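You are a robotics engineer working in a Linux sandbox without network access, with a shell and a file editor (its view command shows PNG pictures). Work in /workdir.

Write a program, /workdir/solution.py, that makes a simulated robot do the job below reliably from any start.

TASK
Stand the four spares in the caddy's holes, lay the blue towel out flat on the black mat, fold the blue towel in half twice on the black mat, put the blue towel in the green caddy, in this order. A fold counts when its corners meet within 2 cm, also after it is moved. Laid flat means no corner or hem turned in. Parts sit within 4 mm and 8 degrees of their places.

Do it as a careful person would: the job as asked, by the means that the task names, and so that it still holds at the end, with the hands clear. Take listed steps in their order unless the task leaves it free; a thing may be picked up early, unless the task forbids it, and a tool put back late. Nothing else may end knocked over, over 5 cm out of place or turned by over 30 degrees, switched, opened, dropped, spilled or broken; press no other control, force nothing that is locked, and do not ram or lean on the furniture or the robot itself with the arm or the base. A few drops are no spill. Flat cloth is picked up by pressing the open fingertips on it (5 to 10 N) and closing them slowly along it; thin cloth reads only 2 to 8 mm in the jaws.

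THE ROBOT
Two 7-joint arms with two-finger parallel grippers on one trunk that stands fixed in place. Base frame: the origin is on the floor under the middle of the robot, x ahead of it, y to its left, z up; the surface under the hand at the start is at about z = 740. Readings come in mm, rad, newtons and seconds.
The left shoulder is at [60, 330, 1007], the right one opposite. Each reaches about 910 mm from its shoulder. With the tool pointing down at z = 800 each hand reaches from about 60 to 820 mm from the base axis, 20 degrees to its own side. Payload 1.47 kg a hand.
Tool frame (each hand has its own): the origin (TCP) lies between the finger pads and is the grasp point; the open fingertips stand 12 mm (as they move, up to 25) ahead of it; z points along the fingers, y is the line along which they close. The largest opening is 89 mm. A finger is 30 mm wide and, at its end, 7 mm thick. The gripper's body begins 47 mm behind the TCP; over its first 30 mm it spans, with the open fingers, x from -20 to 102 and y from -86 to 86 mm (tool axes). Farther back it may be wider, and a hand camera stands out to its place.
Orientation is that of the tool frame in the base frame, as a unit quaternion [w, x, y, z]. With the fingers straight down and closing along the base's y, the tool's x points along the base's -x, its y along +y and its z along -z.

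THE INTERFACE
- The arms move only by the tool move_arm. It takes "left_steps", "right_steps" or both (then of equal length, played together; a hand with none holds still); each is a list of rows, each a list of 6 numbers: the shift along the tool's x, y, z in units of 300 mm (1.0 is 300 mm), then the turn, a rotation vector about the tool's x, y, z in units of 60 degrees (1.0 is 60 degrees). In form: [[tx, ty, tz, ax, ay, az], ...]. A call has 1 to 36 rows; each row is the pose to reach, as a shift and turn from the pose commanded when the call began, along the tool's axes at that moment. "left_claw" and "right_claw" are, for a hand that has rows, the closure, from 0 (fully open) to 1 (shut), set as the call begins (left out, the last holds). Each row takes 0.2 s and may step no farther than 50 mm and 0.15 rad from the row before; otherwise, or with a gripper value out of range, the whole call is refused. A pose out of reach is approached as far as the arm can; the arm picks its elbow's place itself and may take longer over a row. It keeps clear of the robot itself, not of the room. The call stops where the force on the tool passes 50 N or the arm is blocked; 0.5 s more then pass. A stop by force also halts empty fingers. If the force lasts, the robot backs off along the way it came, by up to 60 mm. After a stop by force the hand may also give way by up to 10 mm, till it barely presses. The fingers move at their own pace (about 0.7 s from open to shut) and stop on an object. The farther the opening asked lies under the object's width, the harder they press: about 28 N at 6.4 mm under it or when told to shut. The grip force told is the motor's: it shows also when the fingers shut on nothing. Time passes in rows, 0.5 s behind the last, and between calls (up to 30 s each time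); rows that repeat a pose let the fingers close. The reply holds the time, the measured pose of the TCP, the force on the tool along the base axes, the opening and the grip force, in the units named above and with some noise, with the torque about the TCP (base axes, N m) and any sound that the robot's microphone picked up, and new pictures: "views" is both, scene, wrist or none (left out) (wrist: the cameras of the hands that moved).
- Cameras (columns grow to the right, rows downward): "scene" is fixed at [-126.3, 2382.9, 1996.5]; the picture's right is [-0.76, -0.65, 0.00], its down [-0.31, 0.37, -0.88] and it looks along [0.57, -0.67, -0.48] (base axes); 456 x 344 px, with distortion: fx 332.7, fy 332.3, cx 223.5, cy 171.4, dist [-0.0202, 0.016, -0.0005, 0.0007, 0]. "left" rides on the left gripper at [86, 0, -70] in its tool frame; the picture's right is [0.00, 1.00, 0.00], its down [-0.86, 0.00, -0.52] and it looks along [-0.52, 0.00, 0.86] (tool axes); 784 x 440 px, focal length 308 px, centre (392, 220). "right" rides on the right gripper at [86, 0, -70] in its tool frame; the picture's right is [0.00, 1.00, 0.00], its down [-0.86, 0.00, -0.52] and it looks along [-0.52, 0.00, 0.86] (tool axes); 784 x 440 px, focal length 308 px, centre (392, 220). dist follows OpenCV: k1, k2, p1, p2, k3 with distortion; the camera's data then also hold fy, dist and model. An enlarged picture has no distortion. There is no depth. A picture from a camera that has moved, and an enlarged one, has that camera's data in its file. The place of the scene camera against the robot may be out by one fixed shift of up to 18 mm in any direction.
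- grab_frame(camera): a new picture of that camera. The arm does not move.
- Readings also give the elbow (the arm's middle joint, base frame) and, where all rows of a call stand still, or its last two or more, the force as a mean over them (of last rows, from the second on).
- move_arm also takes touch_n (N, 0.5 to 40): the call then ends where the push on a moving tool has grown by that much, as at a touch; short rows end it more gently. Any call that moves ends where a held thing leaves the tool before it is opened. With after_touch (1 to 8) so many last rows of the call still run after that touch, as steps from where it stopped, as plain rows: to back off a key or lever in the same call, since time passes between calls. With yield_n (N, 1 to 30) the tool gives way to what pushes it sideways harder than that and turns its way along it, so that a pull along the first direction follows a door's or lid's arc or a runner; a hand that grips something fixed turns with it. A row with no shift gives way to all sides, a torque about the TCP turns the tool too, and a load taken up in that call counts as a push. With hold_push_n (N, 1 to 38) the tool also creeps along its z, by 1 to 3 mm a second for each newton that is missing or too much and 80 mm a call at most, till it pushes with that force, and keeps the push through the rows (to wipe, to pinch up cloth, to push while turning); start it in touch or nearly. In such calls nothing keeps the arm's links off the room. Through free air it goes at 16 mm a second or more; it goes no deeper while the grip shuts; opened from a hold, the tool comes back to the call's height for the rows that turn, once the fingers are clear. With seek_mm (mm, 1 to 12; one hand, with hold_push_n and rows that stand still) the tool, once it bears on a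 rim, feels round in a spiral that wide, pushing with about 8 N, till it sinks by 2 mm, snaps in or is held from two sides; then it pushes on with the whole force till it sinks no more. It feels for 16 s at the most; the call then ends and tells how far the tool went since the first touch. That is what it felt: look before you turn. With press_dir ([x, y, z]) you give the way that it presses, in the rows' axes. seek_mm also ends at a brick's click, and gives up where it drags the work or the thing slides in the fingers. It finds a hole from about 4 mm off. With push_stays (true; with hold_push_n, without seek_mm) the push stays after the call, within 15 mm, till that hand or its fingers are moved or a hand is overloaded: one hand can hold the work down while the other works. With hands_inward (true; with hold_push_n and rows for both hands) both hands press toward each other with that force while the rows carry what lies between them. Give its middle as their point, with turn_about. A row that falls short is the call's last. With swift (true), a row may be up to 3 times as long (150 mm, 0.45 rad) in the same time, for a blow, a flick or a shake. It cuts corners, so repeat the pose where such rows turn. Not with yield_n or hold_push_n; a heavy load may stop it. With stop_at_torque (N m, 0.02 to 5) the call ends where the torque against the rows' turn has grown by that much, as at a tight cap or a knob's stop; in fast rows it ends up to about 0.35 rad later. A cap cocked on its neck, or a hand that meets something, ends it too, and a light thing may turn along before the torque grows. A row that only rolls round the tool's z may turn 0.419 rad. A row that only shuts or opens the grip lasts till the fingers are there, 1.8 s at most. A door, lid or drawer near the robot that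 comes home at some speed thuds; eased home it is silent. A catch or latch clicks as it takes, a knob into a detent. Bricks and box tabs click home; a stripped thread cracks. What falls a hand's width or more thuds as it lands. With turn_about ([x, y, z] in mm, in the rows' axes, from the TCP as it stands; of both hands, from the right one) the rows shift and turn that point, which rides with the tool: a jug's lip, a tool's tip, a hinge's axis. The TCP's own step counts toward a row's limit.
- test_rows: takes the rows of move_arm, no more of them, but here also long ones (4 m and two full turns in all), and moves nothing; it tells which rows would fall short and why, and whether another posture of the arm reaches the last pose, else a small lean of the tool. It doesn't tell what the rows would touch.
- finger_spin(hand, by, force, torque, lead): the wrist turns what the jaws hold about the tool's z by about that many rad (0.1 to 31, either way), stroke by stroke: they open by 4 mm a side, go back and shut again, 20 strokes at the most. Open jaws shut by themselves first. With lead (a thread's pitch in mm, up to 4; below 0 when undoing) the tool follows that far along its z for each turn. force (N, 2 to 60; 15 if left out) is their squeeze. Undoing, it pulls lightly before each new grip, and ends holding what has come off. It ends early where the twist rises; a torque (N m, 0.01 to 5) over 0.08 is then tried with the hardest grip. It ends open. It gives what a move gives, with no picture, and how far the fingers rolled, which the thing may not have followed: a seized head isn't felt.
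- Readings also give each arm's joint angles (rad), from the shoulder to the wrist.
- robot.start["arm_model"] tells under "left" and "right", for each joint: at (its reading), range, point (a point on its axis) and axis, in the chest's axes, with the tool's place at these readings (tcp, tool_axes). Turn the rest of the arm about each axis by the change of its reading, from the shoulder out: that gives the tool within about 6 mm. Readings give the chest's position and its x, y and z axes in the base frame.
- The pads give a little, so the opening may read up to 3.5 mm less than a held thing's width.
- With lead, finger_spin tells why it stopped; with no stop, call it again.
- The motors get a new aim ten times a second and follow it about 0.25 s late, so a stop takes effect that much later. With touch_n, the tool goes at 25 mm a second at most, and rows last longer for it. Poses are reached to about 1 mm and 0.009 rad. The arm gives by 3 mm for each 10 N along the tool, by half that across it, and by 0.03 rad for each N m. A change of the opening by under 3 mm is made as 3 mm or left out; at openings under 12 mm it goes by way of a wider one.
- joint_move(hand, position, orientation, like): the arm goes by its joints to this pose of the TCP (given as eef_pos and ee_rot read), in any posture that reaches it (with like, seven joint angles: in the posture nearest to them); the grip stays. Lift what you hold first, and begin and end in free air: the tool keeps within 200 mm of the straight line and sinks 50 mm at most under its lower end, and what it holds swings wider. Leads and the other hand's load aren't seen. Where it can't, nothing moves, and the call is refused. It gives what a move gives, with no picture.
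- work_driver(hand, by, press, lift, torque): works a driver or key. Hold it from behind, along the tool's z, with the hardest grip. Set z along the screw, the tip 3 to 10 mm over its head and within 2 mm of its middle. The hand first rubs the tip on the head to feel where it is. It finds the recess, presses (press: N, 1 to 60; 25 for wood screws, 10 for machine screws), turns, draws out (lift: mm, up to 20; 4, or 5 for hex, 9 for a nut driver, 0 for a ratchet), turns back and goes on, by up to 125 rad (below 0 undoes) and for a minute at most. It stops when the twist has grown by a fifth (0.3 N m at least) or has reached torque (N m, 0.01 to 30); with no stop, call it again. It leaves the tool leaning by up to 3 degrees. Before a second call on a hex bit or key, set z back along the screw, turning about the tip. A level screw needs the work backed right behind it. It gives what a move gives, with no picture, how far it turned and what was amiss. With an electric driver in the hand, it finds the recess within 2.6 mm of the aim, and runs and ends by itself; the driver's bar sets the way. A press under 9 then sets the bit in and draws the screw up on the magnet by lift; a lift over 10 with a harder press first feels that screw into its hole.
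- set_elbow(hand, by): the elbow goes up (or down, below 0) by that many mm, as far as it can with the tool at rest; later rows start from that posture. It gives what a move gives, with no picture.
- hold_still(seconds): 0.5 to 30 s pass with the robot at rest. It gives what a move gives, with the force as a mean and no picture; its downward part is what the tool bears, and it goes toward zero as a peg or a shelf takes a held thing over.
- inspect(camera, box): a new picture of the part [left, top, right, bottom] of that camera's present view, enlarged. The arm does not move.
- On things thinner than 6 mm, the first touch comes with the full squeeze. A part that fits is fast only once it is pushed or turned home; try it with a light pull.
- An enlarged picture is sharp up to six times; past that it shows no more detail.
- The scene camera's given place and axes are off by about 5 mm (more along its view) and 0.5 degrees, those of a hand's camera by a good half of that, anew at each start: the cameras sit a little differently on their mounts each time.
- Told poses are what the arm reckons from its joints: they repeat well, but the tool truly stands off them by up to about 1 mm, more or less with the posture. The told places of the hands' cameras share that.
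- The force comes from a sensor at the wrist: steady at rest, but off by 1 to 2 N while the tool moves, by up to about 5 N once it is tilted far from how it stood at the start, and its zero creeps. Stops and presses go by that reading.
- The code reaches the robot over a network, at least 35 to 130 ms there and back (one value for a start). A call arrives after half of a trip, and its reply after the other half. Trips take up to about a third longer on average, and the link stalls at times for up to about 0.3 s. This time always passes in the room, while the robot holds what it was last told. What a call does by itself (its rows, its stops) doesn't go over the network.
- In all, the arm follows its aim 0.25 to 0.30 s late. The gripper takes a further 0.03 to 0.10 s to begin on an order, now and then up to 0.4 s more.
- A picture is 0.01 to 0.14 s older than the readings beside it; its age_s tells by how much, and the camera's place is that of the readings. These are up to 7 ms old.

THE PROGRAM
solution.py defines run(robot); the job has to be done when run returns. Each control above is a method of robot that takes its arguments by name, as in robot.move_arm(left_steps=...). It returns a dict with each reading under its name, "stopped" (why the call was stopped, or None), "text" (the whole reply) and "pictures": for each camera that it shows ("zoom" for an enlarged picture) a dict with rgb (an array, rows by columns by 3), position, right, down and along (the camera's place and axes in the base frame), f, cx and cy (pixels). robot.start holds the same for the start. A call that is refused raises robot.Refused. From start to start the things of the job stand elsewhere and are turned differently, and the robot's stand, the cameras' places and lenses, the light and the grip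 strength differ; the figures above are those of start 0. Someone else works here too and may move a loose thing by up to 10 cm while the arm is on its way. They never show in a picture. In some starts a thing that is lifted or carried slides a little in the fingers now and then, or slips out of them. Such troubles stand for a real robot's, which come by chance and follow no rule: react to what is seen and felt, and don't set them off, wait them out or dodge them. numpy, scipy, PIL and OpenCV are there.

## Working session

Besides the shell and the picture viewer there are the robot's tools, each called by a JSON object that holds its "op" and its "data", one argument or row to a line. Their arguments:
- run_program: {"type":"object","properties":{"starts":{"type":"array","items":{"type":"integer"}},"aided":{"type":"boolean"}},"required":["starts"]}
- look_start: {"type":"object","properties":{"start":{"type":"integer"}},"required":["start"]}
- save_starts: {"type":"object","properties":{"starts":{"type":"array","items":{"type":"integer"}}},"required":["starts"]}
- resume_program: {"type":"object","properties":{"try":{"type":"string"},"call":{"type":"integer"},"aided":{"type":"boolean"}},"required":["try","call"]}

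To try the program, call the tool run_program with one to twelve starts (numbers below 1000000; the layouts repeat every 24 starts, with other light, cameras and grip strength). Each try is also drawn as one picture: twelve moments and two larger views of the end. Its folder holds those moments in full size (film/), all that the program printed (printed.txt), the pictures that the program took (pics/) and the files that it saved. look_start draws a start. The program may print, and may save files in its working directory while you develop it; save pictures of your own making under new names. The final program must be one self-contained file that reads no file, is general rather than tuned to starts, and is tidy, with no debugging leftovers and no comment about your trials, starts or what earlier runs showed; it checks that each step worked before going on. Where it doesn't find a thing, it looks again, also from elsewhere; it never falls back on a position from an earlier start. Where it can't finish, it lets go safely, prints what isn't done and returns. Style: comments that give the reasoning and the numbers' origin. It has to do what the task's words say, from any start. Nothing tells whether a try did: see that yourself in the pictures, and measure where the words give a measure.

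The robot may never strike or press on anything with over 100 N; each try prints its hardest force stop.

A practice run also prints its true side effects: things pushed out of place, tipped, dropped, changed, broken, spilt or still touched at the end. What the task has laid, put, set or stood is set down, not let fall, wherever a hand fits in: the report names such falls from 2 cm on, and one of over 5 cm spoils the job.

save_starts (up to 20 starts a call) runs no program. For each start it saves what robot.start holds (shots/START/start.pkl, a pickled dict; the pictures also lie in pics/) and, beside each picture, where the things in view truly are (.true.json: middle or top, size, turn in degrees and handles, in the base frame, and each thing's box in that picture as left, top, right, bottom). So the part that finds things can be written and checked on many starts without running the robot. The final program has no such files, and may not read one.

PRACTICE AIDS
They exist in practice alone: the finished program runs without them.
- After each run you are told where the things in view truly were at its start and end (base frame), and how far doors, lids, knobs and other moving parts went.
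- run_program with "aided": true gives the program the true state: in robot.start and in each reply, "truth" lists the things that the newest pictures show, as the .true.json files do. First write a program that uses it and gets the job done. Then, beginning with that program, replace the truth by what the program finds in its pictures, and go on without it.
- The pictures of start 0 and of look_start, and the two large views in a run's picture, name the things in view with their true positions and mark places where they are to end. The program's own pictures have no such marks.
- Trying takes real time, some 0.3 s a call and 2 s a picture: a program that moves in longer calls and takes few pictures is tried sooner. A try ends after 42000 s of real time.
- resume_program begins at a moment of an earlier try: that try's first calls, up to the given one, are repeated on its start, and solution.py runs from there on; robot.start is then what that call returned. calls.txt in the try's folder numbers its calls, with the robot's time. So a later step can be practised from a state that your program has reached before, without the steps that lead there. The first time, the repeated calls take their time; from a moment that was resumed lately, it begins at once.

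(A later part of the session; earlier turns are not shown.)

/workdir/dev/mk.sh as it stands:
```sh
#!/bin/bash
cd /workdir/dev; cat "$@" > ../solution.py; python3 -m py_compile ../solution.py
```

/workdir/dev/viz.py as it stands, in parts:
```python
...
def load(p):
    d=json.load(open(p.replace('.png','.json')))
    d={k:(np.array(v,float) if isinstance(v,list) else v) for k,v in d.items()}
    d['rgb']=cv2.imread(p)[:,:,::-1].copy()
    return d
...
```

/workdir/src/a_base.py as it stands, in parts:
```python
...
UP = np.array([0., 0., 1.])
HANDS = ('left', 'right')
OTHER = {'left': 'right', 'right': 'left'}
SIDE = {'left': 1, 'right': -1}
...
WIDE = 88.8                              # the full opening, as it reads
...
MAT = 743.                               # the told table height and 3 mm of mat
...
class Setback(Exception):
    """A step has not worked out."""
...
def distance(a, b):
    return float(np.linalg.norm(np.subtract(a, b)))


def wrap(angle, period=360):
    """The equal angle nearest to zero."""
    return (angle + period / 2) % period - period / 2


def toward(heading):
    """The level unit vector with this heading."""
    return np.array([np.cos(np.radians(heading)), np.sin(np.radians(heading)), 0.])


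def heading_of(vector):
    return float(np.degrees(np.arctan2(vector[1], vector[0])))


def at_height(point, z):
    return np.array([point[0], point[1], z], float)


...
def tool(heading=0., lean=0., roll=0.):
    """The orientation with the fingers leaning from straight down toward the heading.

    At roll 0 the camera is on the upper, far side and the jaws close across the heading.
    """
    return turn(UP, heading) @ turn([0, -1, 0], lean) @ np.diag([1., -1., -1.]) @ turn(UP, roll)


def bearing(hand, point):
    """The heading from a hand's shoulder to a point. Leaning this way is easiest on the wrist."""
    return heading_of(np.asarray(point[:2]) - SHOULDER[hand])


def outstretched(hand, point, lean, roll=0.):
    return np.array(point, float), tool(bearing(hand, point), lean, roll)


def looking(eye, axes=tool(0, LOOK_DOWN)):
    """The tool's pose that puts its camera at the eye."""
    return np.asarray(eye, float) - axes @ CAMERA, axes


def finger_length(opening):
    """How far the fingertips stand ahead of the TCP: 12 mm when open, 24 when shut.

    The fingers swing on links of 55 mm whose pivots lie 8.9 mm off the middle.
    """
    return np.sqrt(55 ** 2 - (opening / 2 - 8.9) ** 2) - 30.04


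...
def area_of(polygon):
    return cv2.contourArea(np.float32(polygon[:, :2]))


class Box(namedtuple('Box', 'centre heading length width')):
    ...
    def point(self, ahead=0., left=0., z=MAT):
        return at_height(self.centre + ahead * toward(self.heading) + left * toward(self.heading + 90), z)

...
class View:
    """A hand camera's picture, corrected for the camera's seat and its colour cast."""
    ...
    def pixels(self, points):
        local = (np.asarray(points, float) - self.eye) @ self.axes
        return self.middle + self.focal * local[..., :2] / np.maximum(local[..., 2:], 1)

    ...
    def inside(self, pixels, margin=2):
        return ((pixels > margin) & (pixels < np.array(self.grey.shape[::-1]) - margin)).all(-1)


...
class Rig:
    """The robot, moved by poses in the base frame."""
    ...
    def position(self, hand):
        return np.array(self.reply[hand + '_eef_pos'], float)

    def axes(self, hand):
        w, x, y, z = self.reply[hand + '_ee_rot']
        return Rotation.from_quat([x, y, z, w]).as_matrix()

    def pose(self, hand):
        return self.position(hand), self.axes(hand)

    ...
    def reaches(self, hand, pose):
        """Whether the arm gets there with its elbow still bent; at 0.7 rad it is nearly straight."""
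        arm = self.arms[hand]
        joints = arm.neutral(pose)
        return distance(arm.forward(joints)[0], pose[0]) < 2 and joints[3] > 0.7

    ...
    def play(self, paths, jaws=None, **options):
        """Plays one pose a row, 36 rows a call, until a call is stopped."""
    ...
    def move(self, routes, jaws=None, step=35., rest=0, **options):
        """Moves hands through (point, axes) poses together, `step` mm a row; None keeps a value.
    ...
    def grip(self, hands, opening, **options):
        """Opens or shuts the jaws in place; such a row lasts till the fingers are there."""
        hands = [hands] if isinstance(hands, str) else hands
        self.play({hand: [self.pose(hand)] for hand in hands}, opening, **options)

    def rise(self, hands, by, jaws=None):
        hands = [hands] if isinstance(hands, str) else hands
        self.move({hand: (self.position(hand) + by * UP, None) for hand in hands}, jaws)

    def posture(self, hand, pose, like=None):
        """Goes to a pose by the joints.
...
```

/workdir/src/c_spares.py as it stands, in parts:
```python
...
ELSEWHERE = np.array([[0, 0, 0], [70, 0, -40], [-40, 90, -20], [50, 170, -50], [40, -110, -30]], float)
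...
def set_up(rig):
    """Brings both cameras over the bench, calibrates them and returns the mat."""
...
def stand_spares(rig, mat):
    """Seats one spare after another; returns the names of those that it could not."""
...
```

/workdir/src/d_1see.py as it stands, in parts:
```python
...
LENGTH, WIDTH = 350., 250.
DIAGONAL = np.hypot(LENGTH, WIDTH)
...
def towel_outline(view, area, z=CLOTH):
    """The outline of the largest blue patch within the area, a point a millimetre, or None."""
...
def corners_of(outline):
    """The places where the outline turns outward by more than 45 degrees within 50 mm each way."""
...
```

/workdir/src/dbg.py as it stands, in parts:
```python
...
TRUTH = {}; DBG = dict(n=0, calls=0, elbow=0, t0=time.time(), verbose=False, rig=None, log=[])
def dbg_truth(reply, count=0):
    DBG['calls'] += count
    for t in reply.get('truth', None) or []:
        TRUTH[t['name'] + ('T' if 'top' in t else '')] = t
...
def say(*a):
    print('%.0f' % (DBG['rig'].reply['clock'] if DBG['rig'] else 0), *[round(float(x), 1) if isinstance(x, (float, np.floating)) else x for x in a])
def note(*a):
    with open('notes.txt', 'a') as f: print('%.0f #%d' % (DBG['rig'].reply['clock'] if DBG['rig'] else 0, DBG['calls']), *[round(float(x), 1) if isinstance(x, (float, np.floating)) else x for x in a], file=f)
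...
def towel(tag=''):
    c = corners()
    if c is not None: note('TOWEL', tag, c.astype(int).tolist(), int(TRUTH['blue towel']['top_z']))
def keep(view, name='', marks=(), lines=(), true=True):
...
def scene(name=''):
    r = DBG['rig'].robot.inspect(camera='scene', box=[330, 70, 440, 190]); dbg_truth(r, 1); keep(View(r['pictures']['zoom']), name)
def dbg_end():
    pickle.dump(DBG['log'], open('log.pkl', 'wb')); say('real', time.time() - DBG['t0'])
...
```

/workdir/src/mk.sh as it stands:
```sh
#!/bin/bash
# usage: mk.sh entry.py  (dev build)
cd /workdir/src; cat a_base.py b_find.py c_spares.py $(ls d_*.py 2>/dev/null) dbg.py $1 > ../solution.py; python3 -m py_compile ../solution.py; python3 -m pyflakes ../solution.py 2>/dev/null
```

View /tmp/a.png

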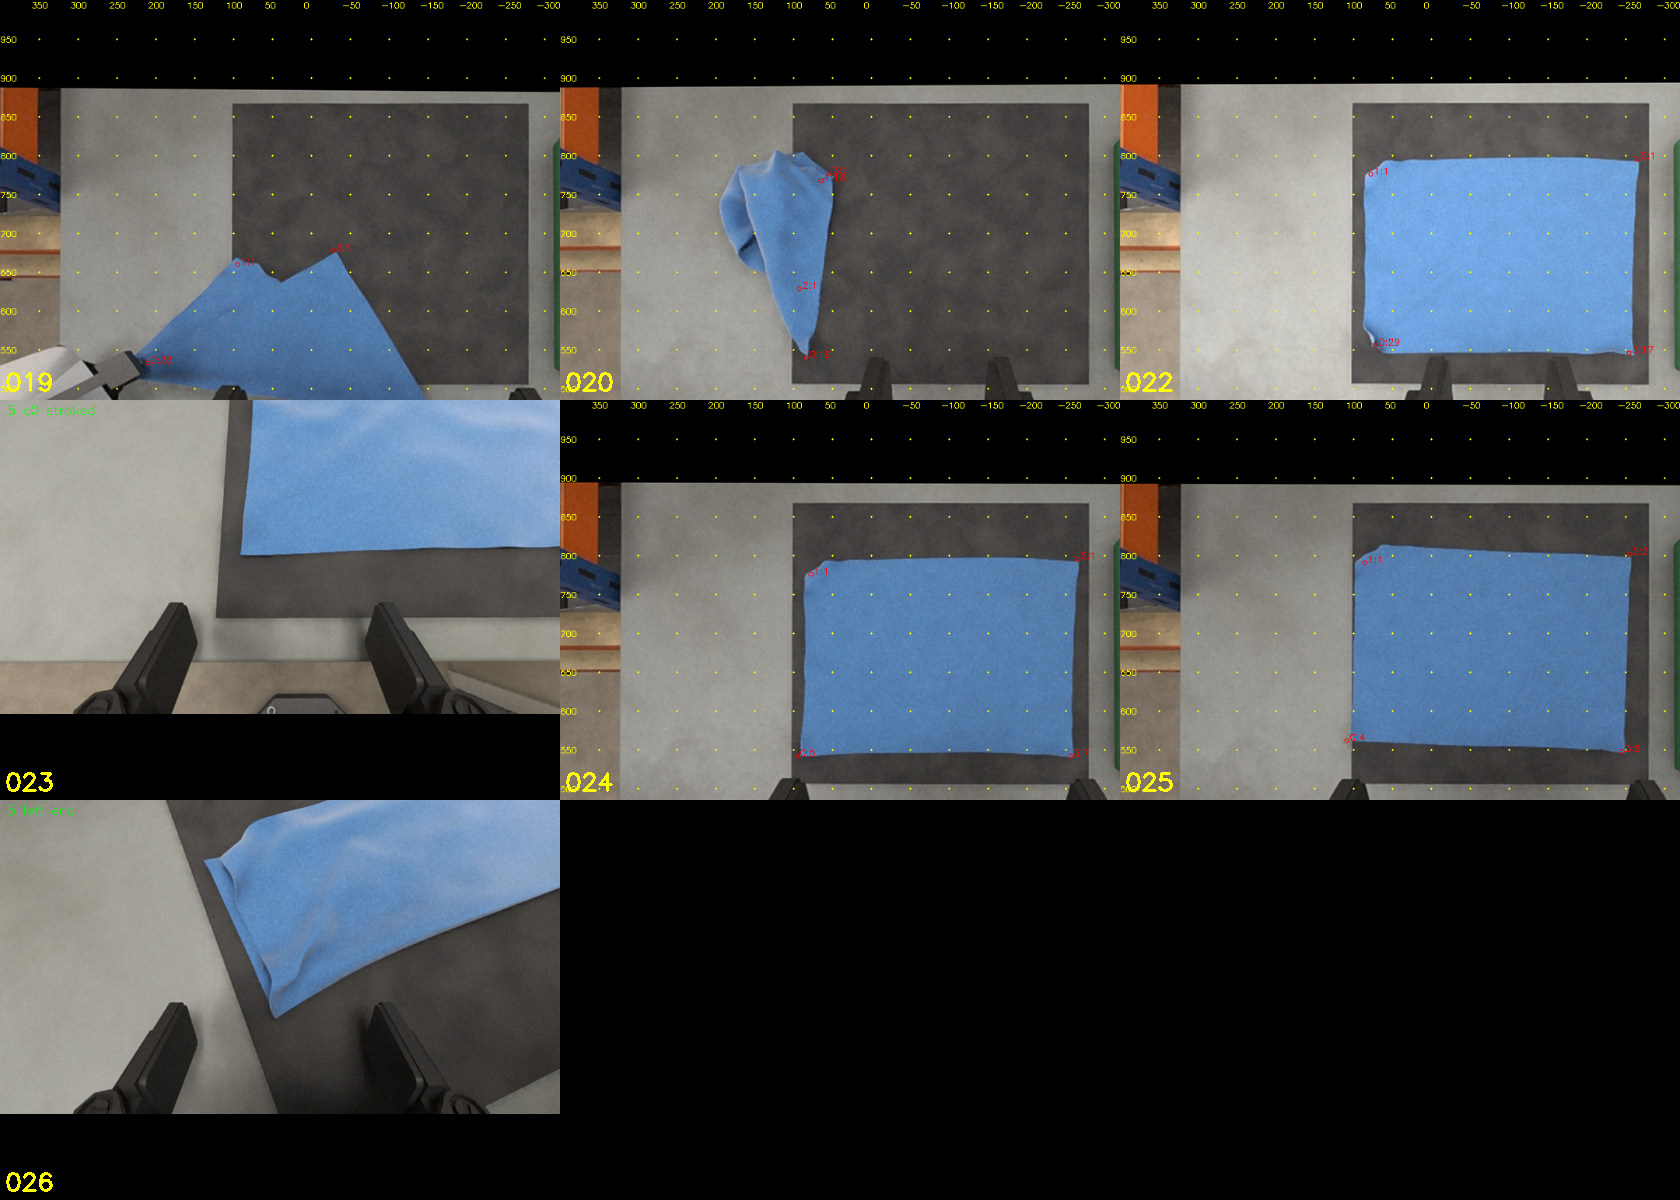

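```bash
cd /workdir/runs; tail -n 2 046*/printed.txt 051*/printed.txt 052*/printed.txt | grep -v '^$'; cat ../dev/lib2.py; tail -n 32 025_start0/solution.py; cat 025_start0/printed.txt | cut -c1-220
```

```text
==> 046_start0/printed.txt <==
116 left []
116 real 113.3
==> 046_start1/printed.txt <==
116 left []
116 real 110.0
==> 046_start2/printed.txt <==
372 left ['plug carton']
372 real 313.3
==> 046_start3/printed.txt <==
236 left []
236 real 236.6
==> 046_start4/printed.txt <==
373 left ['plug carton']
373 real 317.9
==> 046_start5/printed.txt <==
338 left ['plug carton']
338 real 284.0
==> 051_start2/printed.txt <==
252 SETBACK the towel does not hang from the hand
252 real 427.4
==> 051_start3/printed.txt <==
297 SETBACK the lowest corner could not be gripped
297 real 388.8
==> 051_start4/printed.txt <==
218 SETBACK the towel does not hang from the hand
218 real 452.4
==> 051_start5/printed.txt <==
163 SETBACK the lowest corner could not be gripped
163 real 258.7
==> 052_start2/printed.txt <==
271 y140 fast [245. 352. 219.   0.] None
271 real 412.0

OTHER={'left':'right','right':'left'}
def rays(c,uv):
    uv=np.asarray(uv,float)
    r=np.array(c['along'])+((uv[...,0]-c['cx'])/c['f'])[...,None]*np.array(c['right'])+((uv[...,1]-c['cy'])/c['f'])[...,None]*np.array(c['down'])
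    return r/np.linalg.norm(r,axis=-1,keepdims=True)
def meet(lines):
    A=np.zeros((3,3)); y=np.zeros(3)
    for o,r in lines:
        M=np.eye(3)-np.outer(r,r); A+=M; y+=M@o
    p=np.linalg.solve(A,y)
    return p,max(np.linalg.norm(np.cross(p-o,r)) for o,r in lines)
def lowest_ray(c,H,d,name=''):
    o=np.array(c['position']); m=cv2.morphologyEx(blue(c['rgb']).astype(np.uint8),cv2.MORPH_OPEN,np.ones((2,2)))
    v,u=np.nonzero(m); r=rays(c,np.c_[u,v]+.5); P=o+r*(((H-o)@d)/(r@d))[:,None]
    ok=(np.abs((P-H)@np.cross(UP,d))<130)&(r@d>0.2)
    m[v[~ok],u[~ok]]=0
    n,lab,st,_=cv2.connectedComponentsWithStats(m); k=1+st[1:,4].argmax()
    sel=lab[v,u]==k; z=np.where(sel,P[:,2],9e9); low=z<z.min()+2
    im=c['rgb'][:,:,::-1].copy(); cv2.circle(im,(int(u[low].mean()),int(v[low].mean())),5,(0,0,255),1)
    _n[0]+=1; cv2.putText(im,'%d %s'%(_n[0],name),(10,20),0,0.6,(0,255,0)); cv2.imwrite('top%02d.png'%_n[0],im)
    return (o,unit(r[low].mean(0))),P[low].mean(0)
def eye(c,R): return np.array(c,float)-R@np.array([86,0,-70.]),R
def take_lowest(b,h):
    g=OTHER[h]; H=b.pos(g)+15*b.rot(g)[:,2]; th=bearing(h,H); d=rz(th)[:,0]; R=ori(th,85); side=-SIDE[h]*rz(th)[:,1]
    c=b.go(**{h:eye(H-250*d-[0,0,170],R)},claws={h:0},views='wrist')['pictures'][h]
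    l1,t=lowest_ray(c,H,d,'v1'); print('  t1',t)
    t=l1[0]+(t-l1[0])*0.75
    p=t-190*d+55*side+[0,0,50]; R=ori(bearing(h,p),88)
    c=b.go(**{h:eye(p,R)},views='wrist')['pictures'][h]
    l2,t2=lowest_ray(c,H,d,'v2'); R=ori(th,95)
    t,e=meet([l1,l2]); print('  t2',t2,t,'%.1f'%e)
    c=b.go(**{h:(t-75*d+[0,0,10],R)},views='wrist')['pictures'][h]
    l3,t3=lowest_ray(c,H,d,'v3'); t,e=meet([l2,l3]); print('  t3',t,'%.1f'%e,meet([l1,l2,l3])); b.towel()
    c=b.go(**{h:(t+[0,0,10],R)},step=25,views='wrist')['pictures'][h]; lowest_ray(c,H,d,'in')
    c=b.grip(h,1,n=1,views='wrist')['pictures'][h]; lowest_ray(c,H,d,'shut')
    return H[2]-t[2]
def shake(b,hs,n=3,amp=110):
    b.play({h:[(b.pos(h)+[0,0,dz],b.rot(h)) for dz in [-amp,-amp,0,0]*n] for h in hs},swift=True)
def stretch(b,far,f=2.0):
    u=unit(b.pos('left')-b.pos('right')); D=np.linalg.norm(b.pos('left')-b.pos('right')); k=(far-D)/2
    b.go(left=(b.pos('left')+k*u,None),right=(b.pos('right')-k*u,None),step=5,touch_n=f)
    D=np.linalg.norm(b.pos('left')-b.pos('right')); print('  span %.0f'%D,b.opening('left'),b.opening('right')); return D
def pinch2(b,h,xy,R,o=40,push=6,zt=743,views='none',steps=1):
    low=tip(o)*-R[2,2]+15*abs(R[2,0])
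    c=np.array([*xy,zt],float); p=c-tip(o)*R[:,2]; p[2]=zt+low
    b.go(**{h:[(p+[0,0,45],R),(p+[0,0,8],R)]},claws={h:claw(o)},views=views)
    t=b.last['clock']
    for k in range(0,steps+1):
        r=b.play({h:[(b.pos(h),b.rot(h))]*2},{h:claw(o*(1-k/steps))},hold_push_n=push,views=views if k==steps else 'none')
        print('   k%d o %.1f f %.1f z %.1f F %s t %.1f'%(k,b.opening(h),r[h+'_grip_force'],b.pos(h)[2]-tip(max(b.opening(h),0)),b.force(h),r['clock']-t))
    return p
def close(b,h,xy,name='',w=60):
    c=b.last.get('pictures',{}).get(h) or b.cam[h]
    u,v=proj(c,[*xy,750]); z=b.zoom(h,[max(0,u-w*1.29),max(0,v-w),min(784,u+w*1.29),min(440,v+w)]); o=z['rgb'][:,:,::-1].copy()
    _n[0]+=1; cv2.putText(o,'%d %s'%(_n[0],name),(10,20),0,0.6,(0,255,0)); cv2.imwrite('top%02d.png'%_n[0],o)
def keep(c,name=''):
    o=c['rgb'][:,:,::-1].copy(); _n[0]+=1; cv2.putText(o,'%d %s'%(_n[0],name),(10,20),0,0.6,(0,255,0)); cv2.imwrite('top%02d.png'%_n[0],o)
def at(xy,R,o=0,z=743):
    """TCP place that puts the fingertips' lowest edge at height z over xy"""
    t=tip(o); e=R@np.array([-15*np.sign(R[2,0]) if abs(R[2,0])>0.05 else 0,0,t])
    return np.array([xy[0],xy[1],z],float)-e
def look(b,h,xy,name):
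    c=b.go(**{h:eye([xy[0]-50,xy[1],880],ori(bearing(h,xy),45))},claws={h:0},views='wrist')['pictures'][h]; keep(c,name); b.towel()
def pinchN(b,spots,o=44,push=9,zt=743):
    P={h:at(xy,R,o,zt) for h,(xy,R) in spots.items()}
    b.go(**{h:[(P[h]+[0,0,60],spots[h][1]),(P[h]+[0,0,8],spots[h][1])] for h in spots},claws={h:claw(o) for h in spots})
    for oo in (o,0):
        r=b.play({h:[(b.pos(h),b.rot(h))]*2 for h in spots},{h:claw(oo) for h in spots},hold_push_n=push,views='wrist' if oo==0 else 'none')
        print('  t=%.1f'%r['clock'],[(h,b.opening(h),b.pos(h).round(1).tolist(),b.force(h).tolist()) for h in spots],r['stopped'])
    return r
def edge_pinch(b,h,xy,inward,R,depth=38,gap=5,push=6,zt=743,steps=4):
    u=np.array([*inward,0.]); o=depth+gap; inner=np.array([*xy,0.])+u*depth
    p=at(inner-u*o/2,R,o,zt)
    b.go(**{h:[(p+[0,0,60],R),(p+[0,0,7],R)]},claws={h:claw(o)})
    b.go(**{h:(p-[0,0,6],R)},step=5,touch_n=3)
    os=np.r_[np.linspace(o,14,steps)[1:],0]
    for oo in os:
        q=inner-u*max(oo,4)/2; q[2]=b.pos(h)[2]
        r=b.play({h:[(q,R)]},{h:claw(oo)},hold_push_n=push,views='wrist')
        print('  t=%.1f'%r['clock'],b.opening(h),b.pos(h).round(1).tolist(),b.force(h).tolist(),r['stopped']); keep(r['pictures'][h],'o%.0f'%oo)
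    return r
def zoomkeep(b,h,name,box=(292,150,492,330)):
    keep(b.zoom(h,box),name)
def scrape(b,h,xy,inward,R0,sched,gap=6,push=5,zt=743):
    """sched: (opening, how far the outer pad is inside the edge, lean)"""
    u=np.array([*inward,0.]); e=np.array([*xy,zt],float); ax=np.cross(u,UP)
    def pose(o,d,lean):
        R=rotv(ax*np.radians(lean))@R0; y=R[:,1]*np.sign(R[:,1]@u)
        return e+u*d+[0,0,7*np.sin(np.radians(max(lean,0)))]+y*o/2-R[:,2]*tip(o),R
    o,d,lean=sched[0]; p,R=pose(o,d,lean); print(R[:,2])
    b.go(**{h:[(p+[0,0,60],R),(p+[0,0,7],R)]},claws={h:claw(o)})
    b.go(**{h:(p-[0,0,6],R)},step=5,touch_n=3)
    r=b.play({h:[(b.pos(h),R)]*2},hold_push_n=push); print(b.pos(h)-p,b.force(h))
    for o,d,lean in sched[1:]:
        q,R=pose(max(o,4),d,lean)
        r=b.play({h:[(q,R)]},{h:claw(o)},hold_push_n=push)
        print('  t=%.1f'%r['clock'],b.opening(h),b.pos(h)-q,b.force(h).tolist(),r['stopped']); zoomkeep(b,h,'o%.0f'%o); b.towel()
    return r
    b.go(**{h:[(p+[0,0,45],R),(p+[0,0,8],R)]},claws={h:claw(o)},views=views)
    t=b.last['clock']
    for k in range(0,steps+1):
        r=b.play({h:[(b.pos(h),b.rot(h))]*2},{h:claw(o*(1-k/steps))},hold_push_n=push,views=views if k==steps else 'none')
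        print('   k%d o %.1f f %.1f z %.1f F %s t %.1f'%(k,b.opening(h),r[h+'_grip_force'],b.pos(h)[2]-tip(max(b.opening(h),0)),b.force(h),r['clock']-t))
    return p
def close(b,h,xy,name='',w=60):
    c=b.last.get('pictures',{}).get(h) or b.cam[h]
    u,v=proj(c,[*xy,750]); z=b.zoom(h,[max(0,u-w*1.29),max(0,v-w),min(784,u+w*1.29),min(440,v+w)]); o=z['rgb'][:,:,::-1].copy()
    _n[0]+=1; cv2.putText(o,'%d %s'%(_n[0],name),(10,20),0,0.6,(0,255,0)); cv2.imwrite('top%02d.png'%_n[0],o)
def keep(c,name=''):
    o=c['rgb'][:,:,::-1].copy(); _n[0]+=1; cv2.putText(o,'%d %s'%(_n[0],name),(10,20),0,0.6,(0,255,0)); cv2.imwrite('top%02d.png'%_n[0],o)
def at(xy,R,o=0,z=743):
    """TCP place that puts the fingertips' lowest edge at height z over xy"""
    t=tip(o); e=R@np.array([-15*np.sign(R[2,0]) if abs(R[2,0])>0.05 else 0,0,t])
    return np.array([xy[0],xy[1],z],float)-e
def look(b,h,xy,name):
    c=b.go(**{h:eye([xy[0]-50,xy[1],880],ori(bearing(h,xy),45))},claws={h:0},views='wrist')['pictures'][h]; keep(c,name); b.towel()
def run(robot):
    b=Bot(robot); t0=time.time()
    b.jm('left',(520,200,1050),ori(0,31),[0.3,-0.2,0,2.2,-0.3,0.5,0.6])
    R=ori(-20,22); u=unit([1,1,0]); a=at([781,68],R)
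    b.go(left=[(a+[0,0,50],R),(a+[0,0,8],R)],claws={'left':1})
    b.go(left=(a-[0,0,6],R),step=5,touch_n=2)
    p=b.pos('left')
    b.go(left=(p-u*28,R),step=4,hold_push_n=2,press_dir=list(map(float,R.T@-UP))); print(b.pos('left'),b.force('left'))
    b.go(left=(b.pos('left')+[0,0,50],R)); look(b,'left',(776,78),'c1 dragged')
    a=at([740,30],R,z=746.5); e=at([810,100],R,z=746.5)
    b.go(left=(a+[0,0,40],R),claws={'left':1}); b.go(left=(a,R),hold=1); b.go(left=[(e,R),(e+[0,0,50],R)],step=12); look(b,'left',(776,78),'c1 stroked')
    r=b.go(left=((520,230,1050),ori(0,31)),right=((550,-80,1070),ori(0,31)),views='wrist')
    top(b,'right',r['pictures']['right'])
    print('real',time.time()-t0)
t=414.9 jm left at [ 520.4  199.4 1049.8] q [0.384, -0.351, -0.052, 2.351, -0.314, 0.648, 0.538] elbow [13.0, 351.9, 1300.0] stop=None
t=420.3 left at [785.5  66.2 772.9] err [-0.  -0.1  7.8] 0.3deg open 0.0 F [0.1 0.  0.6] q [0.31, 1.07, 0.06, 1.1, -0.08, 0.59, 0.04] stop=stopped in row 4 (left hand): the force on the tool changed by as much as was ask
[765.6  46.7 772.5] [2.  0.7 2.3]
   TOWEL 426.3 ([[542, 96, 748], [770, 70, 744], [796, -265, 744], [542, -256, 750]], 757.0, 0.97)
   TOWEL 434.7 ([[562, 109, 747], [791, 86, 744], [802, -255, 745], [548, -245, 751]], 753.0, 0.99)
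   TOWEL 438.2 ([[562, 109, 747], [791, 86, 744], [802, -255, 745], [548, -245, 751]], 753.0, 0.99)
  outline [[791, 99], [561, 103], [546, -249], [800, -255], [816, 61]] side 299
real 33.778053998947144
```

```bash
cd /workdir/runs; tail -n 30 024_start0/solution.py; cat 024_start0/printed.txt | cut -c1-220; tail -n 5 051_start3/calls.txt; python3 - <<'E'
import pickle
L=pickle.load(open('/workdir/runs/051_start2/log.pkl','rb'))
print(L[5][4]['blue towel'])
E
```

```text
    b.go(**{h:[(p+[0,0,45],R),(p+[0,0,8],R)]},claws={h:claw(o)},views=views)
    t=b.last['clock']
    for k in range(0,steps+1):
        r=b.play({h:[(b.pos(h),b.rot(h))]*2},{h:claw(o*(1-k/steps))},hold_push_n=push,views=views if k==steps else 'none')
        print('   k%d o %.1f f %.1f z %.1f F %s t %.1f'%(k,b.opening(h),r[h+'_grip_force'],b.pos(h)[2]-tip(max(b.opening(h),0)),b.force(h),r['clock']-t))
    return p
def close(b,h,xy,name='',w=60):
    c=b.last.get('pictures',{}).get(h) or b.cam[h]
    u,v=proj(c,[*xy,750]); z=b.zoom(h,[max(0,u-w*1.29),max(0,v-w),min(784,u+w*1.29),min(440,v+w)]); o=z['rgb'][:,:,::-1].copy()
    _n[0]+=1; cv2.putText(o,'%d %s'%(_n[0],name),(10,20),0,0.6,(0,255,0)); cv2.imwrite('top%02d.png'%_n[0],o)
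def keep(c,name=''):
    o=c['rgb'][:,:,::-1].copy(); _n[0]+=1; cv2.putText(o,'%d %s'%(_n[0],name),(10,20),0,0.6,(0,255,0)); cv2.imwrite('top%02d.png'%_n[0],o)
def run(robot):
    b=Bot(robot); t0=time.time()
    def look(h,xy,name):
        c=b.go(**{h:eye([xy[0]-50,xy[1],880],ori(0,45))},claws={h:0},views='wrist')['pictures'][h]; keep(c,name); b.towel()
    b.go(right=(b.pos('right')+[0,0,120],None))
    b.jm('right',(540,-230,1050),ori(0,31),[0.0,-0.2,0.2,2.2,-0.2,0.5,0.4])
    # press on the turned-under corner and drag inward
    R=ori(-45,0); u=unit([1,1,0]); a=np.array([781,68,743+24.])
    b.go(left=[(b.pos('left')+[0,0,40],None),(a+[0,0,50],R)],claws={'left':1}); b.go(left=(a+[0,0,8],R))
    b.go(left=(a-[0,0,6],R),step=5,touch_n=2)
    p=b.pos('left')
    b.go(left=(p-u*28,R),step=4,hold_push_n=2); print(b.pos('left'),b.force('left'))
    b.go(left=(b.pos('left')+[0,0,50],R)); look('left',(776,78),'c1 dragged')
    a=np.array([740,30,743+24+3.5]); e=np.array([810,100,743+24+3.5])
    b.go(left=(a+[0,0,40],R),claws={'left':1}); b.go(left=(a,R),hold=1); b.go(left=[(e,R),(e+[0,0,50],R)],step=12); look('left',(776,78),'c1 stroked')
    r=b.go(left=((520,230,1050),ori(0,31)),right=((550,-80,1070),ori(0,31)),views='wrist')
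    top(b,'right',r['pictures']['right'])
    print('real',time.time()-t0)
t=391.8 jm right at [ 540.4 -230.  1050.5] q [0.117, -0.319, 0.115, 2.332, -0.154, 0.602, 0.337] elbow [17.1, -329.0, 1302.1] stop=None
t=395.0 left at [752.9  70.4 814.1] err [-28.1   2.4  -2.9] 6.0deg open 0.0 F [ 0.6  0.8 -0.8] q [-2.67, -1.3, 2.65, 0.48, 0.49, 1.34, -0.46] stop=None
t=396.1 left at [753.3  68.7 814.1] err [-27.7   0.7  39.1] 5.6deg open 0.0 F [ 0.8  0.2 -0.1] q [-2.68, -1.31, 2.7, 0.44, 0.45, 1.35, -0.46] stop=None
t=397.8 left at [752.9  68.3 812.1] err [-28.1   0.3  51.1] 5.6deg open 0.0 F [ 0.3 -0.3 -0.2] q [-2.71, -1.33, 2.79, 0.41, 0.35, 1.36, -0.43] stop=None
t=398.7 left at [746.8  64.2 809.8] err [13.7 15.7 -2.3] 4.3deg open 0.0 F [ 0.8 -0.3 -0.1] q [-2.7, -1.33, 2.79, 0.41, 0.35, 1.37, -0.44] stop=None
[746.8  64.2 809.8] [ 0.8 -0.3 -0.1]
t=399.5 left at [746.9  64.2 810. ] err [  0.1   0.  -49.8] 4.4deg open 0.0 F [ 0.7 -0.3  0. ] q [-2.7, -1.33, 2.79, 0.41, 0.35, 1.37, -0.44] stop=None
   TOWEL 402.1 ([[542, 96, 748], [776, 78, 744], [796, -265, 744], [542, -256, 750]], 753.0, 0.98)
t=404.9 left at [737.8  34.  807.4] err [-2.2  4.  -3.1] 5.3deg open 0.0 F [ 0.7 -0.2  0.4] q [-2.62, -1.39, 2.47, 0.35, 0.67, 1.41, -0.42] stop=None
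t=405.6 left at [736.6  33.4 805.6] err [-3.4  3.4 35.1] 4.8deg open 0.0 F [ 0.6  0.2 -0.3] q [-2.6, -1.34, 2.53, 0.44, 0.61, 1.37, -0.44] stop=None
t=406.6 left at [737.4  35.  804.7] err [-72.6 -65.  -15.8] 4.8deg open 0.0 F [ 0.6 -0.3  0.1] q [-2.61, -1.36, 2.52, 0.42, 0.62, 1.38, -0.44] stop=None
   TOWEL 409.2 ([[542, 96, 748], [776, 78, 744], [796, -265, 744], [542, -256, 750]], 753.0, 0.98)
   TOWEL 412.8 ([[542, 96, 748], [776, 78, 744], [796, -265, 744], [542, -256, 750]], 753.0, 0.98)
  outline [[791, -268], [799, -198], [794, 61], [770, 87], [543, 93], [546, -143], [540, -259]] side 297
real 19.192217588424683
191 293.4 s joint_move
192 295.1 s move_arm
193 295.2 s grab_frame
194 296.7 s move_arm
195 296.8 s grab_frame
{'name': 'blue towel', 'centre': [727.0, 218.0, 759.0], 'corners': [[702.0, 298.0, 767.0], [673.0, 145.0, 742.0], [753.0, 146.0, 757.0], [830.0, 277.0, 741.0]], 'top_z': 798.0, 'own_corners': [[699.0, 221.0, 741.0], [672.0, 152.0, 765.0], [665.0, 182.0, 772.0], [830.0, 277.0, 741.0]], 'lies_open': 0.23}
```

```bash
cd /workdir/src; cp d_2spread.py ../dev/old_d2_air.py; cp d_1see.py ../dev/old_d1_air.py
python3 - <<'E'
s=open('d_1see.py').read()
s=s[:s.index('\n\ndef lowest_ray')]
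open('d_1see.py','w').write(s)
E
cat > d_2spread.py <<'E'


# ---------------------------------------------------------------------------------- handling cloth

EMPTY = 0.9                              # shut jaws read up to 0.4 mm; with one layer in them, 1.5 or more
PINCH = 44                               # jaws this wide raise a ridge; narrower ones slide over the cloth


def touching(point, axes, opening, z=MAT):
    """The pose in which the fingertips' lowest edge is at this height over the point."""
    edge = [-15 * np.sign(axes[2, 0]) * (abs(axes[2, 0]) > 0.05), 0, finger_length(opening)]
    return at_height(point, z) - axes @ edge, axes


def raised(pose, by):
    return pose[0] + by * UP, pose[1]


def reach_down(rig, hand, spot, along):
    """The heading and lean to reach the spot with the jaws closing nearly along a heading, or None.

    Both fingertips have to touch, so the tool can lean only across that line.
    """
    easy = bearing(hand, spot)
    off = wrap(along + 90 - easy, 180)
    for most, lean in ((90, 0), (70, 10), (55, 20), (35, 20), (20, 28)):
        heading = easy + np.clip(off, -most, most)
        if rig.reaches(hand, raised(touching(spot, tool(heading, lean), PINCH), 10)):
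            return heading, lean


def check_cloth(rig, hands):
    for hand in hands:
        if rig.opening(hand) < EMPTY:
            raise Setback(f'the {hand} hand has no cloth in it')


def pinch(rig, spots):
    """Presses the open fingertips on the cloth at {hand: (point, axes)} and closes them along it."""
    poses = {hand: touching(*spot, PINCH) for hand, spot in spots.items()}
    rig.move({hand: [raised(pose, 110), raised(pose, 30)] for hand, pose in poses.items()}, PINCH)
    rig.move({hand: raised(pose, 5) for hand, pose in poses.items()}, step=5, touch_n=5)
    for opening in (PINCH, 0):
        rig.play({hand: [rig.pose(hand)] * 2 for hand in spots}, opening, hold_push_n=9)
    rig.rise(list(spots), 40)
    note('pinch', [rig.opening(hand) for hand in spots])  #DBG
    check_cloth(rig, spots)


def shake(rig, hands, times=2):
    """Jerks the cloth up and down by 100 mm, which shakes out folds that friction would keep."""
    rig.play({hand: [raised(rig.pose(hand), by) for by in (-100, -100, 0, 0) * times + (0, 0, 0)] for hand in hands},
             swift=True)
    check_cloth(rig, hands)


def abreast(middle, span, lean, headings):
    """Poses for two hands side by side, each turned to its heading, that lean away from the robot."""
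    return {hand: (np.array(middle, float) + [0, SIDE[hand] * span / 2, 0], tool(0, lean, -headings[hand]))
            for hand in HANDS}


def in_turn(*stages):
    return {hand: [stage[hand] for stage in stages] for hand in HANDS}


def stretch(rig, most):
    """Draws the hands apart till the cloth pulls with 3 N; returns the span that leaves it just slack."""
    more = (most - distance(*map(rig.position, HANDS))) / 2
    rig.move({hand: (rig.position(hand) + [0, SIDE[hand] * more, 0], None) for hand in HANDS}, step=5, touch_n=3)
    check_cloth(rig, HANDS)
    note('span', distance(*map(rig.position, HANDS)), [rig.opening(hand) for hand in HANDS], rig.reply['left_ft_force'], rig.reply['right_ft_force'])  #DBG
    return distance(*map(rig.position, HANDS)) - 14


def draw_on(rig, mat, end, span, headings):
    """Lays the cloth that hangs from both hands by drawing it on to the table over the near edge.

    Let down from above, a corner may land bent under and stay so; the edge combs it out instead.
    """
    near = mat.point(-mat.length / 2)[0]            # the table ends 25 mm before the mat
    high = rig.position('left')[2]
    rig.move(in_turn(abreast((near - 85, end[1], high), span, 0, headings),
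                     abreast((near - 85, end[1], MAT + 90), span, 0, headings)), rest=2)
    rig.move(in_turn(abreast((end[0] - 90, end[1], MAT + 60), span, 8, headings),
                     abreast((end[0], end[1], MAT + 40), span, np.interp(end[0], [700, 800], [8, 28]), headings)), step=25)
    check_cloth(rig, HANDS)


def release(rig, hands, opening=36):
    rig.grip(hands, opening)
    rig.rise(hands, 70)


def stand_by(rig, hand):
    rig.posture(hand, outstretched(hand, (440, 310 * SIDE[hand], 1100), 25))


def look_at_towel(rig, mat):
    """The towel's outline, from where the open fingers hide nothing on the table."""
    area = mat._replace(centre=mat.point(0, 90), length=mat.length + 160, width=mat.width + 270)
    stand_by(rig, 'left')
    for offset in ELSEWHERE:
        rig.posture('right', looking(np.array([560, -60, MAT + 430]) + offset))
        rig.grip('right', WIDE)
        view = rig.view('right')
        outline = towel_outline(view, area)
        if outline is not None:
            keep(view, 'towel', [c.point for c in corners_of(outline)], [outline[::5]]); towel()  #DBG
            return outline
    raise Setback('the towel is not to be seen')


# ---------------------------------------------------------------------------------- spreading

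def trail(rig, mat, outline):
    """Takes a heap up anyhow and lays it down in a row across the bench."""
    # Near its rim there are fewest layers. Take the easiest place to reach that is 30 mm inside.
    hand = 'left' if outline[:, 1].mean() > mat.centre[1] else 'right'
    spots = np.stack(np.meshgrid(np.arange(520., 900, 8), np.arange(-400., 400, 8)), -1).reshape(-1, 2)
    depths = np.array([cv2.pointPolygonTest(np.float32(outline[::4, :2]), tuple(spot), True) for spot in spots])
    spots = spots[depths >= min(30, depths.max())]
    spot = spots[np.linalg.norm(spots - [600, 120 * SIDE[hand]] - DBG.get('jitter', 0), axis=1).argmin()]
    stand_by(rig, OTHER[hand])
    heading, lean = reach_down(rig, hand, spot, bearing(hand, spot) + 90)
    pinch(rig, {hand: (spot, tool(heading, lean))})
    rig.move({hand: [outstretched(hand, at_height(spot, MAT + 360), 30),
                     outstretched(hand, (630, -140 * SIDE[hand], MAT + 360), 35)]})
    shake(rig, [hand])
    rig.move({hand: [outstretched(hand, (630, 130 * SIDE[hand], MAT + 70), 10),
                     outstretched(hand, (630, 170 * SIDE[hand], MAT + 45), 0)]})
    held = rig.position(hand)
    release(rig, [hand])
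    return [held]


def spot_in(outline, corner):
    """The place to pinch a corner: 32 mm in from its tip, so that the outer finger is just on it."""
    tip = outline[np.linalg.norm(outline - corner.point, axis=1).argmin()]
    return tip + 32 * toward(corner.inward)


def best_pair(rig, outline, held):
    """The two corners to take next, as {hand: (spot, heading, lean)}, or None.

    What hung lowest is a true corner, and its neighbour along the long hem is LENGTH away.
    """
    corners = corners_of(outline)
    spots = [spot_in(outline, corner) for corner in corners]
    grips = {hand: [reach_down(rig, hand, spot, corner.inward) if spot[0] > 500 and -270 < spot[1] < 240 else None
                    for corner, spot in zip(corners, spots)] for hand in HANDS}
    fresh = [min(distance(spot[:2], point[:2]) for point in held) for spot in spots]
    best, least = None, np.inf
    for i, left in enumerate(corners):
        for j, right in enumerate(corners):
            line = spots[i] - spots[j]
            if grips['left'][i] and grips['right'][j] and line[1] > 130 and np.linalg.norm(line) > 170:
                cost = (abs(distance(left.point, right.point) - LENGTH) + 1.5 * sum(max(c.angle - 100, 0) for c in (left, right))
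                        - 0.5 * max(fresh[i], fresh[j]) - 0.1 * min(fresh[i], fresh[j]))
                if cost < least:
                    best, least = {'left': (spots[i], *grips['left'][i]), 'right': (spots[j], *grips['right'][j])}, cost
    note('corners', [(c.point[:2].round().tolist(), round(c.inward), round(c.angle), round(c.gap)) for c in corners], best)  #DBG
    return best


def lay_out(rig, mat, grips):
    """Lifts the towel by two spots, pulls it taut between them and draws it on to the mat."""
    pinch(rig, {hand: (spot, tool(heading, lean)) for hand, (spot, heading, lean) in grips.items()})
    line = grips['left'][0] - grips['right'][0]
    headings = {hand: grip[1] + 90 - heading_of(line) for hand, grip in grips.items()}
    span = np.linalg.norm(line) - 20
    rig.move(abreast((590, -20, MAT + 370), span, 20, headings))
    span = stretch(rig, DIAGONAL + 10)
    rig.move(abreast((590, -20, MAT + 370), span - 15, 20, headings))
    shake(rig, HANDS)
    span = stretch(rig, DIAGONAL + 10)
    scene('hung')  #DBG
    # The longer the line between the hands, the shorter is what hangs from it.
    hanging = min(LENGTH * WIDTH / (span + 45), 290)
    end = mat.point(hanging - mat.length / 2, max(0, span / 2 - 160))
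    draw_on(rig, mat, end, span, headings)
    held = [rig.position(hand) for hand in HANDS]
    release(rig, HANDS)
    return held


def spread(rig, mat):
    held = None
    for _ in range(DBG.get('rounds', 6)):
        outline = look_at_towel(rig, mat)
        note('area', area_of(outline) / (LENGTH * WIDTH) * 100, TRUTH.get('blue towel', {}).get('lies_open', 0) * 100, 'real', time.time() - DBG['t0'])  #DBG
        if area_of(outline) > 0.93 * LENGTH * WIDTH: return  #DBG
        try:
            grips = held and best_pair(rig, outline, held)
            held = lay_out(rig, mat, grips) if grips else trail(rig, mat, outline)
        except Setback as setback:
            print(f'Trying again: {setback}.')
            note('SETBACK', setback)  #DBG
            release(rig, HANDS)
    look_at_towel(rig, mat)
E
python3 - <<'E'
import pickle
m={}
for s in range(24):
    st=pickle.load(open(f'/workdir/shots/{s}/start.pkl','rb'))
    m[s]=[round(v) for v in st['left_eef_pos']]
print(m)
s=open('/workdir/src/dbg.py').read()
if 'def layout' not in s:
    s+=f'''LAYOUTS={m!r}
def layout(robot): return min(LAYOUTS, key=lambda k: distance(LAYOUTS[k], robot.start['left_eef_pos']))
'''
    open('/workdir/src/dbg.py','w').write(s)
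E
grep -n "def scene" -A2 dbg.py; python3 - <<'E'
import json,numpy as np
for s in range(24):
    import glob
    f=glob.glob(f'/workdir/shots/{s}/pics/*scene.json')[0]; c=json.load(open(f))
    if s==0: print(c.keys())
    A=np.array([c['right'],c['down'],c['along']]); l=A@(np.array([590,-20,950.])-c['position'])
    print(s,np.round(c['position']),np.round(np.array([c['cx'],c['cy']])+c['f']*l[:2]/l[2]),round(c['f']/l[2]*300))
E
```

```text
{0: [450, 108, 993], 1: [438, 150, 1000], 2: [380, 98, 1082], 3: [454, 89, 1003], 4: [451, 103, 1027], 5: [446, 125, 1059], 6: [432, 165, 1026], 7: [434, 160, 1036], 8: [382, 90, 1074], 9: [366, 138, 1079], 10: [382, 84, 1070], 11: [492, 89, 1039], 12: [376, 108, 1070], 13: [372, 124, 1080], 14: [446, 123, 1058], 15: [440, 145, 1003], 16: [383, 84, 1084], 17: [445, 127, 1018], 18: [451, 103, 1027], 19: [452, 99, 1052], 20: [442, 136, 1036], 21: [448, 115, 980], 22: [384, 78, 1083], 23: [438, 149, 1040]}
35:def scene(name=''):
36-    r = DBG['rig'].robot.inspect(camera='scene', box=[330, 70, 440, 190]); dbg_truth(r, 1); keep(View(r['pictures']['zoom']), name)
37-def dbg_end():
dict_keys(['position', 'right', 'down', 'along', 'f', 'cx', 'cy', 'fy', 'dist', 'model', 'age_s'])
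0 [-126. 2383. 1996.] [357. 146.] 40
1 [ 337. 1876. 2290.] [366. 118.] 41
2 [-219. 2176. 2219.] [372. 148.] 41
3 [ 270. 2050. 2077.] [375. 127.] 41
4 [ 161. -304. 2271.] [243. 224.] 47
5 [2.000e+00 2.451e+03 1.991e+03] [358. 139.] 41
6 [-195. 2760. 2220.] [354. 138.] 44
7 [ 154. 2491. 2057.] [357. 126.] 44
8 [-288. 2290. 2027.] [354. 153.] 38
9 [ 404. 2383. 2292.] [378.  87.] 53
10 [ 129. -280. 2302.] [247. 226.] 48
11 [ 416. 2054. 2125.] [367. 107.] 42
12 [-153. -253. 2129.] [266. 218.] 58
13 [-215. 2771. 2192.] [352. 140.] 44
14 [ 336. -339. 2322.] [230. 228.] 44
15 [ 266. 2494. 2074.] [384. 115.] 50
16 [ 390. 2585. 1993.] [355. 111.] 49
17 [ 287. 1988. 2178.] [363. 123.] 39
18 [ -32. 2246. 2256.] [367. 135.] 42
19 [ 617. 2231. 1934.] [380.  79.] 51
20 [ 664. 2525. 2142.] [316.  78.] 48
21 [ 326. 2055. 2115.] [386. 121.] 43
22 [ 674. 2478. 2202.] [313.  77.] 45
23 [  38. 2370. 2162.] [363. 131.] 42
```

```bash
cd /workdir/src; python3 - <<'E'
s=open('dbg.py').read()
old=s[s.index("def scene(name"):s.index("def dbg_end")]
new='''def scene(name='', at=(590, -20, 950.), size=330):
    robot = DBG['rig'].robot
    if 'scene' not in DBG:
        p = robot.start.get('pictures', {}).get('scene')
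        if p is None: p = robot.grab_frame(camera='scene')['pictures']['scene']; DBG['calls'] += 1
        DBG['scene'] = View(p)
    v = DBG['scene']; u = v.pixels(at); k = v.focal * size / distance(at, v.eye)
    r = robot.inspect(camera='scene', box=[int(u[0] - k * 1.3), int(u[1] - k), int(min(456, u[0] + k * 1.3)), int(u[1] + k)]); dbg_truth(r, 1); keep(View(r['pictures']['zoom']), name); towel(name)
'''
open('dbg.py','w').write(s.replace(old,new))
E
cat > t3.py <<'E'
def run(robot):
    rig = Rig(robot)
    DBG['jitter'] = np.random.default_rng(layout(robot)).normal(0, 50, 2); DBG['rounds'] = 4
    try:
        mat = set_up(rig)
        say('left', stand_spares(rig, mat))
        note('SPARES DONE')
        spread(rig, mat)
    except Setback as e: say('SETBACK', e)
    finally: dbg_end()
E
./mk.sh t3.py; cat ../dev/mock.py ../dev/m3.py
```

```text
# kinematic stand-in for smoke tests: no pictures of its own
import pickle,numpy as np
class Mock:
    class Refused(Exception): pass
    def __init__(s,G,start=0):
        s.G=G; s.start=pickle.load(open(f'/workdir/shots/{start}/start.pkl','rb')); s.t=0
        s.arm={h:G['Arm'](s.start['arm_model'][h],np.array(s.start['chest position'])) for h in('left','right')}
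        s.q={h:np.array(s.start[h+'_joint angles']) for h in s.arm}; s.o={h:88.8 for h in s.arm}; s.lo=0; s.err=0; s.jump=0
    def rep(s):
        r=dict(clock=s.t,stopped=None)
        for h in s.arm:
            p,R,pv,_=s.arm[h].forward(s.q[h]); x,y,z,w=s.G['Rotation'].from_matrix(R).as_quat()
            r.update({h+'_eef_pos':p,h+'_ee_rot':[w,x,y,z],h+'_joint angles':s.q[h],h+'_elbow':pv[3],h+'_opening':s.o[h],h+'_ft_force':[0,0,0]})
        return r
    def joint_move(s,hand,position,orientation,like):
        w,x,y,z=orientation; s.q[hand]=s.arm[hand].reach(np.array(like),(np.array(position),s.G['Rotation'].from_quat([x,y,z,w]).as_matrix()))[0]; s.t+=2; return s.rep()
    def set_elbow(s,hand,by):
        a=s.arm[hand]; q=s.q[hand]; pose=a.forward(q)[:2]
        for d in (8,-8):
            for _ in range(60):
                e=a.forward(q)[2][3]; q2=a.reach(q,pose,e[1]+d)[0]
                if a.forward(q2)[2][3][2]<=e[2]+0.01: break
                q=q2
        s.q[hand]=q; return s.rep()
    def move_arm(s,**k):
        for h in s.arm:
            if h+'_steps' not in k: continue
            p,R=s.arm[h].forward(s.q[h])[:2]
            if h+'_claw' in k: s.o[h]=88.8*(1-k[h+'_claw'])
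            for r in k[h+'_steps']:
                pose=(p+R@r[:3]*300,R@s.G['Rotation'].from_rotvec(np.radians(np.array(r[3:])*60)).as_matrix())
                q,e=s.arm[h].reach(s.q[h],pose); s.jump=max(s.jump,np.abs(q-s.q[h]).max()); s.q[h]=q
                P,Q=s.arm[h].forward(q)[:2]; s.err=max(s.err,np.linalg.norm(P-pose[0]),200*np.linalg.norm(s.G['turn_between'](Q,pose[1])))
                if h=='right': s.lo=min(s.lo,e)
            n=len(k[h+'_steps'])
        s.t+=.2*n+.5; return s.rep()
    def show(s,tag):
        print(tag,'err %.1f jump %.2f elbow %.0f'%(s.err,s.jump,s.lo),{h:s.q[h].round(2).tolist() for h in s.q}); s.lo=s.err=s.jump=0
from mock import *
for f in ('a_base','b_find','c_spares','d_1see','d_2spread','dbg'): exec(open('../src/%s.py'%f).read())
m=Mock(globals()); rig=Rig(m); note=lambda *a:print('   ',*a); scene=keep=towel=lambda *a,**k:None
EMPTY=-1
mat=Box(np.array([690,-85,MAT]),0,370,390)
om=rig.move
def mv(*a,**k):
    try: om(*a,**k)
    except Setback as e: print('  !!',e)
    import inspect; f=inspect.stack()[1]; m.show(f'{f.function}:{f.lineno}')
rig.move=mv
rig.view=lambda h:type('V',(),dict(eye=rig.position(h)+rig.axes(h)@CAMERA))
Ls=[300,410]
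def lowest_ray(view,top,ahead):
    t=top-Ls[0]*UP+[10,10,0]; return (view.eye,unit(t-view.eye)),t
op=rig.posture
def po(h,pose,like=None):
    q=m.q[h].copy(); op(h,pose,like); import inspect; f=inspect.stack()[1]
    P=[m.arm[h].forward(q+(m.q[h]-q)*k)[0] for k in np.linspace(0,1,9)]; o=rig.position(OTHER[h])
    m.err=distance(P[-1],pose[0])+200*np.linalg.norm(turn_between(rig.axes(h),pose[1]))
    m.show(f'P {h} {f.function}:{f.lineno} gap {min(distance(p,o) for p in P):.0f}-{max(distance(p,o) for p in P):.0f}')
rig.posture=po
ot=take_lowest
def take_lowest(*a):
    r=ot(*a); Ls[0]=410; return r
for first in HANDS:
    for hand in HANDS: stand_by(rig,hand)
    spot=np.array([690,200*SIDE[first]]); pinch(rig,{first:(spot,tool(bearing(first,spot)))},60); rig.move({first: outstretched(first, at_height(spot, 1050), 25)})
    Ls[0]=250
    hold_diagonal(rig,first); lay_diagonal(rig,mat); print()
```

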